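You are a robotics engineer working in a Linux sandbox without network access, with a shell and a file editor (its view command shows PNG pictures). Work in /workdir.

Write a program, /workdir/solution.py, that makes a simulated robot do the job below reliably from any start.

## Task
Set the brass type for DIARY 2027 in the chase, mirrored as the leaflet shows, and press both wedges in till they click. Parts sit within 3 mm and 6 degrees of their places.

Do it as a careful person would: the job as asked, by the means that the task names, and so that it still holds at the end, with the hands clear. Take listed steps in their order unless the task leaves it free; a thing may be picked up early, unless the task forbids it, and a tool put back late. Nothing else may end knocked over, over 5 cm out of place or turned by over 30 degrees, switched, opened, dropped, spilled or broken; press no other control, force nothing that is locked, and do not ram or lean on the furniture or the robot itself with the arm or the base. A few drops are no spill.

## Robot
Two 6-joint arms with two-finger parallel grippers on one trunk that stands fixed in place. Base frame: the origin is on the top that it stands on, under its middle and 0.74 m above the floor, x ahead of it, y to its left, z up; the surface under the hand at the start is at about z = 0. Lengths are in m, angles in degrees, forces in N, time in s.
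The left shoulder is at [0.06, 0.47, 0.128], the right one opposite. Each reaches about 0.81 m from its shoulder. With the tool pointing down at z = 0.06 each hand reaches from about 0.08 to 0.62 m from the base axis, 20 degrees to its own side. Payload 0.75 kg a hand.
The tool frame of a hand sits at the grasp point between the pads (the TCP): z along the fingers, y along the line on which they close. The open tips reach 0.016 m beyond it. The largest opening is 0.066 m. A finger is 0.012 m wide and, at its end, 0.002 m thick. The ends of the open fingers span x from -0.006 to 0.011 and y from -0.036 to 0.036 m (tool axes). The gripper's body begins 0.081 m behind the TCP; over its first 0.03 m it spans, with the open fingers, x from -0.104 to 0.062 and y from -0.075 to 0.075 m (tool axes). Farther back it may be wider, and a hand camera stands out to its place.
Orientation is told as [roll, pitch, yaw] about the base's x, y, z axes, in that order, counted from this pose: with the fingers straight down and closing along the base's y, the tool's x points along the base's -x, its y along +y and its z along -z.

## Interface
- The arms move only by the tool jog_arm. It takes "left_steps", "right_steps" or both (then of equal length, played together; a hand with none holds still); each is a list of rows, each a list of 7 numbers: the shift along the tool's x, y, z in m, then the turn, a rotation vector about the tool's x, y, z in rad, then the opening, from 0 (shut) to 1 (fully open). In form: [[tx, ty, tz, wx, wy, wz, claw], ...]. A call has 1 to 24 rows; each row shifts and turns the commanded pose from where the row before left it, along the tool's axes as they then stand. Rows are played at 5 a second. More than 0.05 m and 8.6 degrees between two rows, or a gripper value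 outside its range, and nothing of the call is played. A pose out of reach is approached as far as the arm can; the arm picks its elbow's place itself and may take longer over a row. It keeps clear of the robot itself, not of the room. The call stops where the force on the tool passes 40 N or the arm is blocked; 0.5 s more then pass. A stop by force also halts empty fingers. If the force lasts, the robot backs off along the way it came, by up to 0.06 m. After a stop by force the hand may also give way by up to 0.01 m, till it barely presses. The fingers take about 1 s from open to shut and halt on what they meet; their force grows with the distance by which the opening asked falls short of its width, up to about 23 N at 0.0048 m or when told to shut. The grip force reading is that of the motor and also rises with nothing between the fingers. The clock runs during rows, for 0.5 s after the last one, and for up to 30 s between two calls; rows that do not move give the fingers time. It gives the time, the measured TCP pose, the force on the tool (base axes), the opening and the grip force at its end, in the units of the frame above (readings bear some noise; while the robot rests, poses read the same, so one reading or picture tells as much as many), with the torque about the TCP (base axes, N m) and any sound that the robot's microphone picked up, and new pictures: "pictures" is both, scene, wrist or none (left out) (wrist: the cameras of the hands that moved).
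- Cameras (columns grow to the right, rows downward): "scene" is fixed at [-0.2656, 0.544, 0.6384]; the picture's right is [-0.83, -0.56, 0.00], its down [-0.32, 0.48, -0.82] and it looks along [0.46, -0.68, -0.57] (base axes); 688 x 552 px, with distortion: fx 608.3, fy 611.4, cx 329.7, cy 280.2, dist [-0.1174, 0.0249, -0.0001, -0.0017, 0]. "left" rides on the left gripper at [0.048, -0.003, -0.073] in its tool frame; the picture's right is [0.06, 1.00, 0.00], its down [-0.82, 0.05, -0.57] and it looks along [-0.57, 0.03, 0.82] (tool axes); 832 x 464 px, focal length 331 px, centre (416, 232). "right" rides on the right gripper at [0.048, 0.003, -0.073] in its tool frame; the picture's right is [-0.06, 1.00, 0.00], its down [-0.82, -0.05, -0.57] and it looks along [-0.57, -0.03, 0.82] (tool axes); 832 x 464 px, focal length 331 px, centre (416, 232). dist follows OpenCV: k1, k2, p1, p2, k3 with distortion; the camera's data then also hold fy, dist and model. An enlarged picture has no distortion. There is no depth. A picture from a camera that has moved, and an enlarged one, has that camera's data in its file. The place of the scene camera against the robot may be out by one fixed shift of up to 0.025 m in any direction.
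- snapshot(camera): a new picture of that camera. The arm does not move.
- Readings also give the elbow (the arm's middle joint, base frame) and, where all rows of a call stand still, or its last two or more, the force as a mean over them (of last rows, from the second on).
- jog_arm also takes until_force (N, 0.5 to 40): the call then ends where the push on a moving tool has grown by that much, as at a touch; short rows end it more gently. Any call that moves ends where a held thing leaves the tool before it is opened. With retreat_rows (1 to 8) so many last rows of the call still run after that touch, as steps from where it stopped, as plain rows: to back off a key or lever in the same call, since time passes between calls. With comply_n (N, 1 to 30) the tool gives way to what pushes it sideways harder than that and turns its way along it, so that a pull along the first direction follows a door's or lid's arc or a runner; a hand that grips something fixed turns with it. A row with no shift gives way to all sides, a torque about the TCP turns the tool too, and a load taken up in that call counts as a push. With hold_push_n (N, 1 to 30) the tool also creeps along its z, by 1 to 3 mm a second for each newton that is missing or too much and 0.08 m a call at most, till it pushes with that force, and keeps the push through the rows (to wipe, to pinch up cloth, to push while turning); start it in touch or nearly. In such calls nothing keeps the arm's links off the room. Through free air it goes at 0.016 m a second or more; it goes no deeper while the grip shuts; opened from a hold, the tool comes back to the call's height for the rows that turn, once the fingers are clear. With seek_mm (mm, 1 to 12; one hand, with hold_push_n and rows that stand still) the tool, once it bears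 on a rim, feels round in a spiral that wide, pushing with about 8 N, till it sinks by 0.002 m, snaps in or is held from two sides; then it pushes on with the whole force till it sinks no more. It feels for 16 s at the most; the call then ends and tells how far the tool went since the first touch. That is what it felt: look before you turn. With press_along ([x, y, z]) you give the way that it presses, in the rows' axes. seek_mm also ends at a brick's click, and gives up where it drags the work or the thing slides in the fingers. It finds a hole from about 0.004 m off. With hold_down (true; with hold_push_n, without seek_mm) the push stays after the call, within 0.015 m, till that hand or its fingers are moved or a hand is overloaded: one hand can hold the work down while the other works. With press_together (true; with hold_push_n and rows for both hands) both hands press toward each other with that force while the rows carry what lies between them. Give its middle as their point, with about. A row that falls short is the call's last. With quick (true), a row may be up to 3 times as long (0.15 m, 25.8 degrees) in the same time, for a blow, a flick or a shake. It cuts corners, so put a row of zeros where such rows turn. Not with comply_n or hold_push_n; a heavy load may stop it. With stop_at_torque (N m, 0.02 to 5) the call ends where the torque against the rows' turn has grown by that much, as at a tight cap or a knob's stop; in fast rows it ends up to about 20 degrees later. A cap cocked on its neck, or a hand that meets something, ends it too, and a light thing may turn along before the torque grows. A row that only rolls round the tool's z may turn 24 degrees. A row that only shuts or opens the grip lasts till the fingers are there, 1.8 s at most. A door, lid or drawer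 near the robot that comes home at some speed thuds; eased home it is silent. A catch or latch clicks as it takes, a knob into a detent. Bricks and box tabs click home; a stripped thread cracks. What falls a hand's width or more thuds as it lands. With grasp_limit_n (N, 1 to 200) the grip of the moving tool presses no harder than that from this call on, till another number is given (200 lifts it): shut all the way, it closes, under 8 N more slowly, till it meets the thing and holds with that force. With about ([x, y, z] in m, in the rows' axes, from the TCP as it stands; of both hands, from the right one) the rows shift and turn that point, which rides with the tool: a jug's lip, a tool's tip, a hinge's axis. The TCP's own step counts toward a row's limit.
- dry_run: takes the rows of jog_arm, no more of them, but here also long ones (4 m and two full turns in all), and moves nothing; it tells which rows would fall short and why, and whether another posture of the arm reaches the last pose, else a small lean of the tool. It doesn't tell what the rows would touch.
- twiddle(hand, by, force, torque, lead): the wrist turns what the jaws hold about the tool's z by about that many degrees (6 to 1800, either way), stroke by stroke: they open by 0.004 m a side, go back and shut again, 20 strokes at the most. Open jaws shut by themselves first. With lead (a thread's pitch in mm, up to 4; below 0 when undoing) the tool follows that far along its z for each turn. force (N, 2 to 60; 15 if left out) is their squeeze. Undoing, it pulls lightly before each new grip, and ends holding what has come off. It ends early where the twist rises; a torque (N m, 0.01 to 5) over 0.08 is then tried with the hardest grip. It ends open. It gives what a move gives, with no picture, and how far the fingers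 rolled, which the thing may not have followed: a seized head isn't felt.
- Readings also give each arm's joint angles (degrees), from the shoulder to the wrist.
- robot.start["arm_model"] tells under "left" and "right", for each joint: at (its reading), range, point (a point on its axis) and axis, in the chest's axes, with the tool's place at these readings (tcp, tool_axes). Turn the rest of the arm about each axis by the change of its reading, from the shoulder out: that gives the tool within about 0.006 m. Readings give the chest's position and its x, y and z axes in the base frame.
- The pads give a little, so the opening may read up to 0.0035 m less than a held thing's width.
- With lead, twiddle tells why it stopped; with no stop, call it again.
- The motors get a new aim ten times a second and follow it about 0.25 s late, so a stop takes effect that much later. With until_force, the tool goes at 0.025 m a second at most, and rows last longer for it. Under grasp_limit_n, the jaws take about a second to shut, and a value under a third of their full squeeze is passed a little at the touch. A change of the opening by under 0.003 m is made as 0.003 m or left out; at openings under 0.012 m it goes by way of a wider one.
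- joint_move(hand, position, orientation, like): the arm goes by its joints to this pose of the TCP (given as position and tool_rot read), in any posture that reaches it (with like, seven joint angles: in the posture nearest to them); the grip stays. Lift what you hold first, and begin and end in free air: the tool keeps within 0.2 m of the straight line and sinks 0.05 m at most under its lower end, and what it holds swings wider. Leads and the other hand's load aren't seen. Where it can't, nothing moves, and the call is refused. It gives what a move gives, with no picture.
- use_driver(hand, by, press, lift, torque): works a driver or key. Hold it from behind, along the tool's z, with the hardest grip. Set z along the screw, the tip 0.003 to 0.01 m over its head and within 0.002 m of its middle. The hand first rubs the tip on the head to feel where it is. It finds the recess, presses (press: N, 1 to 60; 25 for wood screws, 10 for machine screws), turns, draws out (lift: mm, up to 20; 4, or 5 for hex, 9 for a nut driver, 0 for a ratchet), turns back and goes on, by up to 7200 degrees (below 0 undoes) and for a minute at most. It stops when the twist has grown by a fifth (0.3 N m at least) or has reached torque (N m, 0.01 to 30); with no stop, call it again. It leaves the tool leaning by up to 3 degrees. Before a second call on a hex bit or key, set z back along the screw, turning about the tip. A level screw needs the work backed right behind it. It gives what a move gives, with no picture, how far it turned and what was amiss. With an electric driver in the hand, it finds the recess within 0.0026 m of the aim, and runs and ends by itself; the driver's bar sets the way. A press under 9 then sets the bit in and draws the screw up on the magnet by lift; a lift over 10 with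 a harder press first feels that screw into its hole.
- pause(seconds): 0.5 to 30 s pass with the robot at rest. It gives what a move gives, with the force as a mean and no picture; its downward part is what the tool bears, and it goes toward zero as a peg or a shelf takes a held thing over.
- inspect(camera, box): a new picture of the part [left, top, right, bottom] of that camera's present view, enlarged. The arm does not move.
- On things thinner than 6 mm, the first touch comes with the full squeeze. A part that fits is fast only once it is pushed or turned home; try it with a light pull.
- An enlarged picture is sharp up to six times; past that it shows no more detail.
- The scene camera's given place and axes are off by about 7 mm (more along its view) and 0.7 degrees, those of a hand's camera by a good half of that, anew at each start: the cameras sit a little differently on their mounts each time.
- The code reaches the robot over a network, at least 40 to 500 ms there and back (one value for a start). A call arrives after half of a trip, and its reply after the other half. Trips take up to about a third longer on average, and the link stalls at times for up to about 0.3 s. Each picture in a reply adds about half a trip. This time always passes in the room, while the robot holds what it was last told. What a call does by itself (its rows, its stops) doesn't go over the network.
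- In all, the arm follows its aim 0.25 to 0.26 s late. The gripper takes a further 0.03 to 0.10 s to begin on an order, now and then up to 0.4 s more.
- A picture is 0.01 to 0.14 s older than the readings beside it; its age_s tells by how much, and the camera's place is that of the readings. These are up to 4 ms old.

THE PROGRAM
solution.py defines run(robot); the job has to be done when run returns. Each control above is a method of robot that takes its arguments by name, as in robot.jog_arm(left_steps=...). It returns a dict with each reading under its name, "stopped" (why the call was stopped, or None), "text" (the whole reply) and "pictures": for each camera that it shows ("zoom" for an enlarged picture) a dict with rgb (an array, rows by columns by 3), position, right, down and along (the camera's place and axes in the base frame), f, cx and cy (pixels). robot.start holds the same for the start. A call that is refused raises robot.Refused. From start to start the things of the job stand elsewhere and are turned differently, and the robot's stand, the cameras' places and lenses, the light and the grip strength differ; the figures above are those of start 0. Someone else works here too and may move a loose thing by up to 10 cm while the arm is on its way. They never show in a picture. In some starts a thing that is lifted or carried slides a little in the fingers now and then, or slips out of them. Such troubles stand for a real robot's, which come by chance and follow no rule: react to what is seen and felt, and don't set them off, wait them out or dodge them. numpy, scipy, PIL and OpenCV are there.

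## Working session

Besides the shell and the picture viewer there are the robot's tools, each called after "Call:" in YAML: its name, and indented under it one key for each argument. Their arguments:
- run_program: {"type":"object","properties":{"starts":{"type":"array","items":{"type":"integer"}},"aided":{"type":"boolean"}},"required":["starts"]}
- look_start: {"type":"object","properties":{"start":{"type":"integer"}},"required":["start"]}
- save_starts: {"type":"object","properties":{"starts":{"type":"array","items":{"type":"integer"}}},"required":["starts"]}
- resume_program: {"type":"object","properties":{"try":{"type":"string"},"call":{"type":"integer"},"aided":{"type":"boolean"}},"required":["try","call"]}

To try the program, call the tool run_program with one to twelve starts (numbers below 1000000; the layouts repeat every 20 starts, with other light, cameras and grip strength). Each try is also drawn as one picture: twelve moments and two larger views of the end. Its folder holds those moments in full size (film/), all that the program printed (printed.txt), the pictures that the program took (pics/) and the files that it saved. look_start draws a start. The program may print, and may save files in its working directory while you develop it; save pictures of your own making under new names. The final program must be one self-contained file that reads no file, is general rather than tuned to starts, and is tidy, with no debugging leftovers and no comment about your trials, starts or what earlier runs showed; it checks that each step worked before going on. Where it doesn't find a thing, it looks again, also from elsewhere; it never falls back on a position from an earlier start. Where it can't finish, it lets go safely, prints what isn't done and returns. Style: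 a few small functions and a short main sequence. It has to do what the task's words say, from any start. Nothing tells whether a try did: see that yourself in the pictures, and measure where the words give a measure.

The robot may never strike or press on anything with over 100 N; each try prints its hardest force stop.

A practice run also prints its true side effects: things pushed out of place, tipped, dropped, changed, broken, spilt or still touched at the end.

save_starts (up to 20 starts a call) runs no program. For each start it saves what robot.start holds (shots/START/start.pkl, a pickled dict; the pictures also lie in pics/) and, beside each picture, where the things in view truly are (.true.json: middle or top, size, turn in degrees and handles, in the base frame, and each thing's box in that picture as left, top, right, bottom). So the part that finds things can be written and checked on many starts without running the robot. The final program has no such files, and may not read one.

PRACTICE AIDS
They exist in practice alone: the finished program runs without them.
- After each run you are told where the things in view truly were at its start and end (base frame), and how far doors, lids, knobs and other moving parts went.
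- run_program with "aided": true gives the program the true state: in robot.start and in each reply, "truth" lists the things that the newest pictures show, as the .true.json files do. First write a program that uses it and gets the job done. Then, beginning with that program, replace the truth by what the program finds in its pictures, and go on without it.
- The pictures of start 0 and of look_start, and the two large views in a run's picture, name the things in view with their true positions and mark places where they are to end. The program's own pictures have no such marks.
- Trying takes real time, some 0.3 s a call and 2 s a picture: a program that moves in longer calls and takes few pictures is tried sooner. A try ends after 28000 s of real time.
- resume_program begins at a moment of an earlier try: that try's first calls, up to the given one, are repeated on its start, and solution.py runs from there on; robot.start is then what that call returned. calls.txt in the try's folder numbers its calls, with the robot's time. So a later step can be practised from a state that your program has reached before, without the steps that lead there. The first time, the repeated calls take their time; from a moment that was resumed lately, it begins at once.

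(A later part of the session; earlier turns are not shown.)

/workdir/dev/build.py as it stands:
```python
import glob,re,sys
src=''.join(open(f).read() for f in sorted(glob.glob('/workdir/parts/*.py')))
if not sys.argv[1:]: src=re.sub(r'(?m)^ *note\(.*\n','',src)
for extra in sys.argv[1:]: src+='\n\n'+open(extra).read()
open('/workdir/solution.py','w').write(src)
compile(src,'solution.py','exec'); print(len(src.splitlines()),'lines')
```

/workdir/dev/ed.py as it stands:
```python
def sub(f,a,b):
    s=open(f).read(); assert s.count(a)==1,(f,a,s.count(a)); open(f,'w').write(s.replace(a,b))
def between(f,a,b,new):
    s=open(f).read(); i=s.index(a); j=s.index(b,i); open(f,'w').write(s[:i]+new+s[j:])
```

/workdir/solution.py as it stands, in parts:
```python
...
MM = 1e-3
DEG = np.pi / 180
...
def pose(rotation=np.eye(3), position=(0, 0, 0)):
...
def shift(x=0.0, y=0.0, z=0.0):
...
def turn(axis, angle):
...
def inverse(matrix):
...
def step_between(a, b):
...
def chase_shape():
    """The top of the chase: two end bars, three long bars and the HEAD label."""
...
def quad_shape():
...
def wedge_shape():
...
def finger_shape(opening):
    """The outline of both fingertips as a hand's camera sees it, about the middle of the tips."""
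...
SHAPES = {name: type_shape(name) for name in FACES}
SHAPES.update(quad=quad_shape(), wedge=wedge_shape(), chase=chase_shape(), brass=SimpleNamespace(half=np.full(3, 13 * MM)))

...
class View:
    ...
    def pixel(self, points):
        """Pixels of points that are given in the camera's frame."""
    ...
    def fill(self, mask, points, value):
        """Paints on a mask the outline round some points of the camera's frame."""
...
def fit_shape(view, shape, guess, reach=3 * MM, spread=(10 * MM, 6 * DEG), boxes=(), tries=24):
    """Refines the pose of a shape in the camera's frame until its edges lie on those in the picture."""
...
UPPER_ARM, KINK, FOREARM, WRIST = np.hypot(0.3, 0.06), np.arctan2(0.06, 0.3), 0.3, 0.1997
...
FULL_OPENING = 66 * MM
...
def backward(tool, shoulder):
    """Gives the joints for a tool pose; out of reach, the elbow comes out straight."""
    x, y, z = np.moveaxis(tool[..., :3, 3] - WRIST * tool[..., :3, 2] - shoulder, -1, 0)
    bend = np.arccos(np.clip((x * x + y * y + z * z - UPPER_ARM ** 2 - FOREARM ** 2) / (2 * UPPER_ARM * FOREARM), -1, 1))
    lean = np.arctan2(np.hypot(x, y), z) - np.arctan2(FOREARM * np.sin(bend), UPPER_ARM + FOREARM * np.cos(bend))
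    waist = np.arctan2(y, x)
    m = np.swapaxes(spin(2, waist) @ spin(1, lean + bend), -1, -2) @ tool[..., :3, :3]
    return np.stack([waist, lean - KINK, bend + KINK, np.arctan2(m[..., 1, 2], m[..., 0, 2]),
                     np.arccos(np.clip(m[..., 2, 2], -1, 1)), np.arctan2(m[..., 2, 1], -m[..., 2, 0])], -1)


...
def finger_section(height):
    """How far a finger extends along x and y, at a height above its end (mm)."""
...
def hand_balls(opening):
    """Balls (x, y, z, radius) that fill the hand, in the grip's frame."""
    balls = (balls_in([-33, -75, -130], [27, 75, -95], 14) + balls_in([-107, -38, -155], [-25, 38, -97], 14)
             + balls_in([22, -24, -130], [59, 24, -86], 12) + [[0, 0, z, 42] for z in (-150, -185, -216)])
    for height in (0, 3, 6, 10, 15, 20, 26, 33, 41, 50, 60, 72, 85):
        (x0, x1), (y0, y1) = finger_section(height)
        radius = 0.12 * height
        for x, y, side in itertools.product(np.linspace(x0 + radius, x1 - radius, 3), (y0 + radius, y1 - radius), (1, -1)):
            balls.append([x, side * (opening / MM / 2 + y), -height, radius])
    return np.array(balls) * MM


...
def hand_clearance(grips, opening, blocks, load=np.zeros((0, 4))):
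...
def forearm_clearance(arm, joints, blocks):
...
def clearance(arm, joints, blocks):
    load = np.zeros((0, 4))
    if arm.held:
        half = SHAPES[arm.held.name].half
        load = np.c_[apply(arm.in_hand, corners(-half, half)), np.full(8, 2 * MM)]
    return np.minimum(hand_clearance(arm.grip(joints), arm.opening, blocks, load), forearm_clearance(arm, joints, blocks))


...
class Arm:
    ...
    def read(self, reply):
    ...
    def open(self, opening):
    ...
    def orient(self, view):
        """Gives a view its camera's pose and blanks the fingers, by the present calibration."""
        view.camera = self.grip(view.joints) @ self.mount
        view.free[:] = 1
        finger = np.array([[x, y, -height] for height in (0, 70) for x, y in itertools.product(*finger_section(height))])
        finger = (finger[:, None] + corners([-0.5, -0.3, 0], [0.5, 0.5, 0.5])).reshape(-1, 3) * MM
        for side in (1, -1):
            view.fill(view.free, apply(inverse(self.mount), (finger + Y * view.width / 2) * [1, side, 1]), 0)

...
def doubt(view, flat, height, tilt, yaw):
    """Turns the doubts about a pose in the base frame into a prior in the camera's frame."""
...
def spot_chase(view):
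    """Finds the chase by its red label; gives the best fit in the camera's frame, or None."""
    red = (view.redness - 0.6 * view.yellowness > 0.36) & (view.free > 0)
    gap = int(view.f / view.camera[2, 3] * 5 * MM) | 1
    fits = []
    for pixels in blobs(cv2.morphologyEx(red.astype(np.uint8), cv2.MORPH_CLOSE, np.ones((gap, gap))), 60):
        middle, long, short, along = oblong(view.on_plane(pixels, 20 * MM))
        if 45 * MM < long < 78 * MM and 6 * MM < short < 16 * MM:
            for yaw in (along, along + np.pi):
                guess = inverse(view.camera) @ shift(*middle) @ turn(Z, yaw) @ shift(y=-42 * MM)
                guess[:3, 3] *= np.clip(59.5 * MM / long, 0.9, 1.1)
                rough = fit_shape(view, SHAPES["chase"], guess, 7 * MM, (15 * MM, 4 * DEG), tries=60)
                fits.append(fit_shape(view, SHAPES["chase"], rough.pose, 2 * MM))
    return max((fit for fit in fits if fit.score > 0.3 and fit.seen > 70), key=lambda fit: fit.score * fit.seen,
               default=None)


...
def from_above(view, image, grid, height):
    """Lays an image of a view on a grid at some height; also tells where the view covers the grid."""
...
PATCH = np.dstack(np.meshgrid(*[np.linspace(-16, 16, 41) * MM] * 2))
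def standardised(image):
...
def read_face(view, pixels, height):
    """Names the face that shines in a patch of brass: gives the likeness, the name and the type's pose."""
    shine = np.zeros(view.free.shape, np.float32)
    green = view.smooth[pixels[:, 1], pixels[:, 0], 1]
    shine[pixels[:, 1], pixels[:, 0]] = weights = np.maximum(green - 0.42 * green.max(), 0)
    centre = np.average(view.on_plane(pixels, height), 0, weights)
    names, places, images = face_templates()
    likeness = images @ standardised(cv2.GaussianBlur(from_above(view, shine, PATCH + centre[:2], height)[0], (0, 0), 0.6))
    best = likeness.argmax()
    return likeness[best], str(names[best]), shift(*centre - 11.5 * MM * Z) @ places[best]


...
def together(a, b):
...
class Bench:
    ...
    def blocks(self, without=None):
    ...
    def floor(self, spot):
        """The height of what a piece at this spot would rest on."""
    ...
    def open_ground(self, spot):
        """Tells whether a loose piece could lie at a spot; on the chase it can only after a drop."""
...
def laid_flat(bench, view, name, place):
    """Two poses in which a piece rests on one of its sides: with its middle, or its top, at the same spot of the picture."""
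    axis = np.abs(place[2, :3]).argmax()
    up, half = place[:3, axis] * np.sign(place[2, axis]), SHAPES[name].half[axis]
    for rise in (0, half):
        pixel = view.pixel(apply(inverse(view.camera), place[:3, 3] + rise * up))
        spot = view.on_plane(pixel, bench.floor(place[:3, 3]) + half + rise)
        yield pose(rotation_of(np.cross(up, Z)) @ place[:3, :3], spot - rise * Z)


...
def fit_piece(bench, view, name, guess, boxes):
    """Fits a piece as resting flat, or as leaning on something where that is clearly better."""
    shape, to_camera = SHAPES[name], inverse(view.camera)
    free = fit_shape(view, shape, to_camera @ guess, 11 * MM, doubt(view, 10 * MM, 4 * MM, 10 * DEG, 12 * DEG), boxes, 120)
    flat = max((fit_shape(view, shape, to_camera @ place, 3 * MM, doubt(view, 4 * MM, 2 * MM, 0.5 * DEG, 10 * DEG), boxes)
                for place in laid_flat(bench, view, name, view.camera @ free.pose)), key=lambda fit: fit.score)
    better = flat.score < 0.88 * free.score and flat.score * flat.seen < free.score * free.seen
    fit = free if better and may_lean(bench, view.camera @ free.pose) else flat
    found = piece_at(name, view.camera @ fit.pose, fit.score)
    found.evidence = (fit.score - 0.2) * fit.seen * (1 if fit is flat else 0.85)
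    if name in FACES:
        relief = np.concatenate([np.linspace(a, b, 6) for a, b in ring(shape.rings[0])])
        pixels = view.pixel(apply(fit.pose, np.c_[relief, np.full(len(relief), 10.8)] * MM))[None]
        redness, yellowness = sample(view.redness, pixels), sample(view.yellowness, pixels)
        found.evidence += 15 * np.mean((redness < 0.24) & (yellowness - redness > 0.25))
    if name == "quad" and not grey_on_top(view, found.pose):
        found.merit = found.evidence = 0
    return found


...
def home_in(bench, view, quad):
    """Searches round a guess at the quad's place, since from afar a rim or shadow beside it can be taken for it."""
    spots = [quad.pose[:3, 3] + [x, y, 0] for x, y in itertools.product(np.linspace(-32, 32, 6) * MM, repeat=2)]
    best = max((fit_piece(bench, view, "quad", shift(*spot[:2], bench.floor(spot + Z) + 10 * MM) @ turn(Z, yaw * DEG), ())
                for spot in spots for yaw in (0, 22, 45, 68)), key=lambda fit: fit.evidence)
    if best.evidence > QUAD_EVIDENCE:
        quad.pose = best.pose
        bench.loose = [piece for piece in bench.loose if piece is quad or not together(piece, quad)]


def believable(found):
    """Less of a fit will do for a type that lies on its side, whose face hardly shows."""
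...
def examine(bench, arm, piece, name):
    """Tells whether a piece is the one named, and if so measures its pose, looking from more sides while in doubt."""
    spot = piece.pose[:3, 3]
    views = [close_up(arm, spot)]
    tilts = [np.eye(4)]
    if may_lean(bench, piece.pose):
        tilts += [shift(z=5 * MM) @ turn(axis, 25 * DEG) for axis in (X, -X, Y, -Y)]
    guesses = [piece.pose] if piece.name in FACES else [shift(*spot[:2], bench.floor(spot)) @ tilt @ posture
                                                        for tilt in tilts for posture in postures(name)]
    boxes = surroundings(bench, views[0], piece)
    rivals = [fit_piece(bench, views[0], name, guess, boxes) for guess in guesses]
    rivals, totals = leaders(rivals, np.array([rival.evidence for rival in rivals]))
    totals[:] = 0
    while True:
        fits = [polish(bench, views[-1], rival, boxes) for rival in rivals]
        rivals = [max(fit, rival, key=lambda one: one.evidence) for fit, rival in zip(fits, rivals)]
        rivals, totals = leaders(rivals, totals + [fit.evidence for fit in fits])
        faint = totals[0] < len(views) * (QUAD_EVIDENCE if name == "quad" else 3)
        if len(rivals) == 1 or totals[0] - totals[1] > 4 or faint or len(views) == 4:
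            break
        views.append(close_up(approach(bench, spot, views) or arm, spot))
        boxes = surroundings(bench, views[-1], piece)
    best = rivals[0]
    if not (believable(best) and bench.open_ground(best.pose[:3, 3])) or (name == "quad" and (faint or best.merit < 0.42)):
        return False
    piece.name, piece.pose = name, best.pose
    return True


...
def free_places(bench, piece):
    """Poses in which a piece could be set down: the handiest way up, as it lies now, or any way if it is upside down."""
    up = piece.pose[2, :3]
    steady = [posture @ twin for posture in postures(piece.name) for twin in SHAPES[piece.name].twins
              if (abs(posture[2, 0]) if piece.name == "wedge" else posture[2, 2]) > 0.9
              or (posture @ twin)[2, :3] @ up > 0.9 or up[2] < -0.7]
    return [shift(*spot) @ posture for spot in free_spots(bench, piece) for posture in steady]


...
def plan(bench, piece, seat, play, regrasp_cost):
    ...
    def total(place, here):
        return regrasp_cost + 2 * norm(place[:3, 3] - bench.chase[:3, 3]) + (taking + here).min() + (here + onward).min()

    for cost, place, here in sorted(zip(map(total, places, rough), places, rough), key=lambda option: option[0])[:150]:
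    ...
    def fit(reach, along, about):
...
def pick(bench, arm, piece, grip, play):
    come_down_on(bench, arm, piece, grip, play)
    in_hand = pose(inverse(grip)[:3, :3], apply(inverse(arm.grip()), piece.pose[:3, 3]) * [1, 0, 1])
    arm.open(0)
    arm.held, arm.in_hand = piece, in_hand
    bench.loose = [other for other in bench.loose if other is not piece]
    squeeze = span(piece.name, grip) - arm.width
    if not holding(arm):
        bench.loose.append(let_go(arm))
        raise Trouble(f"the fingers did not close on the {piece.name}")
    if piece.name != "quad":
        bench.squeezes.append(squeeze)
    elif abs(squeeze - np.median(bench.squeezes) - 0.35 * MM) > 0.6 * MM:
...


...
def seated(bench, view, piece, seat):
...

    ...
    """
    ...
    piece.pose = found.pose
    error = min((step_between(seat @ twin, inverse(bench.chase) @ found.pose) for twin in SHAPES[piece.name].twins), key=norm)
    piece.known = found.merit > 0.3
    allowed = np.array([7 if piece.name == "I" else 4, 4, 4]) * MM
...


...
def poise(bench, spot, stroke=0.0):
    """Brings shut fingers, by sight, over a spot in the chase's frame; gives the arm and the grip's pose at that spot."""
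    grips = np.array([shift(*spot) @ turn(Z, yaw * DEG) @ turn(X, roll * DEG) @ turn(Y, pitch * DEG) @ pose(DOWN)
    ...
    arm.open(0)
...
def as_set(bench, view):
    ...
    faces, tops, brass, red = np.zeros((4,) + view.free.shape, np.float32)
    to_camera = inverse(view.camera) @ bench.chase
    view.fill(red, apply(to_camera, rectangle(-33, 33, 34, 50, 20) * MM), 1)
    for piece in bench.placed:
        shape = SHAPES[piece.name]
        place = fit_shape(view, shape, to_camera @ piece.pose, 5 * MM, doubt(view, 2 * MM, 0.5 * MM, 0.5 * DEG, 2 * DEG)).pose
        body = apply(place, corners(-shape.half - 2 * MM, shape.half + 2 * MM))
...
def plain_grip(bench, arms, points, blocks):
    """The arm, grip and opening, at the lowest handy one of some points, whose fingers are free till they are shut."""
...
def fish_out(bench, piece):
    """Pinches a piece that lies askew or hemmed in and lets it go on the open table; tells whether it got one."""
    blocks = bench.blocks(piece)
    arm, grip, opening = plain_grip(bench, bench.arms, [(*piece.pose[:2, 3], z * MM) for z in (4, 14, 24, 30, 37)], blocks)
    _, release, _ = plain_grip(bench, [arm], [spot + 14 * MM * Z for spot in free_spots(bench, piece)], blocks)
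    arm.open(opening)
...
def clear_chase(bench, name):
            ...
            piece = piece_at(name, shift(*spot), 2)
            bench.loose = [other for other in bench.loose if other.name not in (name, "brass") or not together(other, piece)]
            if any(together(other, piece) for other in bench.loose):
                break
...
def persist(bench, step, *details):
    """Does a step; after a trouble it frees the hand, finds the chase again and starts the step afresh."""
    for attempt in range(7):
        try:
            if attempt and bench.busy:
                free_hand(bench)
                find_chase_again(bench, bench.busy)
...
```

```bash
cd /workdir && python - <<'E'
exec(open('dev/ed.py').read())
import glob
def rep(a,b):
    fs=[f for f in glob.glob('parts/*.py') if a in open(f).read()]
    assert len(fs)==1,(a,fs); sub(fs[0],a,b)
rep('''SHAPES.update(quad=quad_shape(), wedge=wedge_shape(), chase=chase_shape(), brass=SimpleNamespace(half=np.full(3, 13 * MM)))''',
'''SHAPES.update(quad=quad_shape(), wedge=wedge_shape(), chase=chase_shape())
SHAPES["brass"] = SimpleNamespace(half=np.full(3, 13 * MM))  # a type whose face has not been read''')
rep('''    bend = np.arccos(np.clip((x * x + y * y + z * z - UPPER_ARM ** 2 - FOREARM ** 2) / (2 * UPPER_ARM * FOREARM), -1, 1))
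''','''    cosine = (x * x + y * y + z * z - UPPER_ARM ** 2 - FOREARM ** 2) / (2 * UPPER_ARM * FOREARM)
    bend = np.arccos(np.clip(cosine, -1, 1))
''')
rep('''        for x, y, side in itertools.product(np.linspace(x0 + radius, x1 - radius, 3), (y0 + radius, y1 - radius), (1, -1)):
''','''        xs, ys = np.linspace(x0 + radius, x1 - radius, 3), (y0 + radius, y1 - radius)
        for x, y, side in itertools.product(xs, ys, (1, -1)):
''')
rep('''    return np.minimum(hand_clearance(arm.grip(joints), arm.opening, blocks, load), forearm_clearance(arm, joints, blocks))
''','''    hand = hand_clearance(arm.grip(joints), arm.opening, blocks, load)
    return np.minimum(hand, forearm_clearance(arm, joints, blocks))
''')
rep('''        finger = np.array([[x, y, -height] for height in (0, 70) for x, y in itertools.product(*finger_section(height))])
''','''        finger = np.array([[x, y, -up] for up in (0, 70) for x, y in itertools.product(*finger_section(up))])
''')
rep('''    fits = []
    for view in views:
        view.free[:] = 1
        fits.append(fit_shape(view, finger_shape(FULL_OPENING), inverse(arm.mount), 9 * MM, (6 * MM, 0.3 * DEG), tries=200))
''','''    fingers, fits = finger_shape(FULL_OPENING), []
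    for view in views:
        view.free[:] = 1
        fits.append(fit_shape(view, fingers, inverse(arm.mount), 9 * MM, (6 * MM, 0.3 * DEG), tries=200))
''')
rep('''    likeness = images @ standardised(cv2.GaussianBlur(from_above(view, shine, PATCH + centre[:2], height)[0], (0, 0), 0.6))
''','''    face, _ = from_above(view, shine, PATCH + centre[:2], height)
    likeness = images @ standardised(cv2.GaussianBlur(face, (0, 0), 0.6))
''')
rep('''"""Two poses in which a piece rests on one of its sides: with its middle, or its top, at the same spot of the picture."""''',
'''"""Two poses in which a piece rests on one of its sides, with its middle or its top at the same pixel."""''')
rep('''    free = fit_shape(view, shape, to_camera @ guess, 11 * MM, doubt(view, 10 * MM, 4 * MM, 10 * DEG, 12 * DEG), boxes, 120)
    flat = max((fit_shape(view, shape, to_camera @ place, 3 * MM, doubt(view, 4 * MM, 2 * MM, 0.5 * DEG, 10 * DEG), boxes)
''','''    loosely = doubt(view, 10 * MM, 4 * MM, 10 * DEG, 12 * DEG)
    resting = doubt(view, 4 * MM, 2 * MM, 0.5 * DEG, 10 * DEG)
    free = fit_shape(view, shape, to_camera @ guess, 11 * MM, loosely, boxes, 120)
    flat = max((fit_shape(view, shape, to_camera @ place, 3 * MM, resting, boxes)
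''')
rep('''    best = max((fit_piece(bench, view, "quad", shift(*spot[:2], bench.floor(spot + Z) + 10 * MM) @ turn(Z, yaw * DEG), ())
                for spot in spots for yaw in (0, 22, 45, 68)), key=lambda fit: fit.evidence)
''','''    guesses = [shift(*spot[:2], bench.floor(spot + Z) + 10 * MM) @ turn(Z, yaw * DEG)
               for spot in spots for yaw in (0, 22, 45, 68)]
    best = max((fit_piece(bench, view, "quad", guess, ()) for guess in guesses), key=lambda fit: fit.evidence)
''')
rep('''    if not (believable(best) and bench.open_ground(best.pose[:3, 3])) or (name == "quad" and (faint or best.merit < 0.42)):
''','''    doubtful = name == "quad" and (faint or best.merit < 0.42)
    if doubtful or not (believable(best) and bench.open_ground(best.pose[:3, 3])):
''')
rep('''"""Poses in which a piece could be set down: the handiest way up, as it lies now, or any way if it is upside down."""''',
'''"""Poses to set a piece down in: the handiest way up, as it lies now, or any way if it is upside down."""''')
rep('''        return regrasp_cost + 2 * norm(place[:3, 3] - bench.chase[:3, 3]) + (taking + here).min() + (here + onward).min()
''','''        detour = regrasp_cost + 2 * norm(place[:3, 3] - bench.chase[:3, 3])
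        return detour + (taking + here).min() + (here + onward).min()
''')
rep('''    error = min((step_between(seat @ twin, inverse(bench.chase) @ found.pose) for twin in SHAPES[piece.name].twins), key=norm)
''','''    in_chase = inverse(bench.chase) @ found.pose
    error = min((step_between(seat @ twin, in_chase) for twin in SHAPES[piece.name].twins), key=norm)
''')
rep('''"""Brings shut fingers, by sight, over a spot in the chase's frame; gives the arm and the grip's pose at that spot."""''',
'''"""Brings shut fingers, by sight, over a spot in the chase's frame; gives the arm and the grip at that spot."""''')
rep('''    to_camera = inverse(view.camera) @ bench.chase
    view.fill(red,''','''    to_camera, prior = inverse(view.camera) @ bench.chase, doubt(view, 2 * MM, 0.5 * MM, 0.5 * DEG, 2 * DEG)
    view.fill(red,''')
rep('''to_camera @ piece.pose, 5 * MM, doubt(view, 2 * MM, 0.5 * MM, 0.5 * DEG, 2 * DEG)).pose''','''to_camera @ piece.pose, 5 * MM, prior).pose''')
rep('''    blocks = bench.blocks(piece)
    arm, grip, opening = plain_grip(bench, bench.arms, [(*piece.pose[:2, 3], z * MM) for z in (4, 14, 24, 30, 37)], blocks)
''','''    blocks, points = bench.blocks(piece), [(*piece.pose[:2, 3], z * MM) for z in (4, 14, 24, 30, 37)]
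    arm, grip, opening = plain_grip(bench, bench.arms, points, blocks)
''')
rep('''            bench.loose = [other for other in bench.loose if other.name not in (name, "brass") or not together(other, piece)]
''','''            bench.loose = [other for other in bench.loose
                           if other.name not in (name, "brass") or not together(other, piece)]
''')
rep('''    """Does a step; after a trouble it frees the hand, finds the chase again and starts the step afresh."""
''','''    """Does a step; after a trouble it frees the hand, finds the chase again and starts the step afresh.

    A ValueError counts as a trouble too: it comes from a search for the best of no options.
    """
''')
E
cat > dev/lint.py <<'E'
import ast,builtins,collections,re
src=open('/workdir/solution.py').read(); t=ast.parse(src)
names=collections.Counter(n.id for n in ast.walk(t) if isinstance(n,ast.Name) and isinstance(n.ctx,ast.Load))
attrs=collections.Counter(n.attr for n in ast.walk(t) if isinstance(n,ast.Attribute) and isinstance(n.ctx,ast.Load))
defined=set(dir(builtins))
for n in ast.walk(t):
    if isinstance(n,(ast.FunctionDef,ast.ClassDef)):
        defined.add(n.name)
        if not names[n.name] and not attrs[n.name] and n.name not in('run','__init__'): print('unused def',n.name)
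    if isinstance(n,ast.Name) and isinstance(n.ctx,ast.Store):
        defined.add(n.id)
        if not names[n.id] and n.id!='_': print('unused name',n.id,n.lineno)
    if isinstance(n,ast.arg): defined.add(n.arg)
    if isinstance(n,ast.ExceptHandler) and n.name: defined.add(n.name)
    if isinstance(n,ast.alias):
        a=(n.asname or n.name); defined.add(a)
        if not names[a]: print('unused import',a)
    if isinstance(n,ast.Attribute) and isinstance(n.ctx,ast.Store) and not attrs[n.attr]: print('unused attr',n.attr,n.lineno)
print('undefined',[n for n in names if n not in defined])
for f in ast.walk(t):
    if isinstance(f,ast.FunctionDef):
        loads={n.id for n in ast.walk(f) if isinstance(n,ast.Name) and isinstance(n.ctx,ast.Load)}
        for n in ast.walk(f):
            k=n.id if isinstance(n,ast.Name) and isinstance(n.ctx,ast.Store) else n.arg if isinstance(n,ast.arg) else None
            if k and k not in loads and k not in('_','self'): print('unused local',f.name,k)
        if f.end_lineno-f.lineno>27: print('long',f.name,f.end_lineno-f.lineno+1)
print([i+1 for i,l in enumerate(src.splitlines()) if len(l)>120])
E
python dev/build.py; python dev/lint.py
```

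```text
1976 lines
undefined []
[]
```

```bash
cd /workdir && cp -r parts dev/parts_v8 && python dev/build.py dev/logging.inc
```

```text
2036 lines
```

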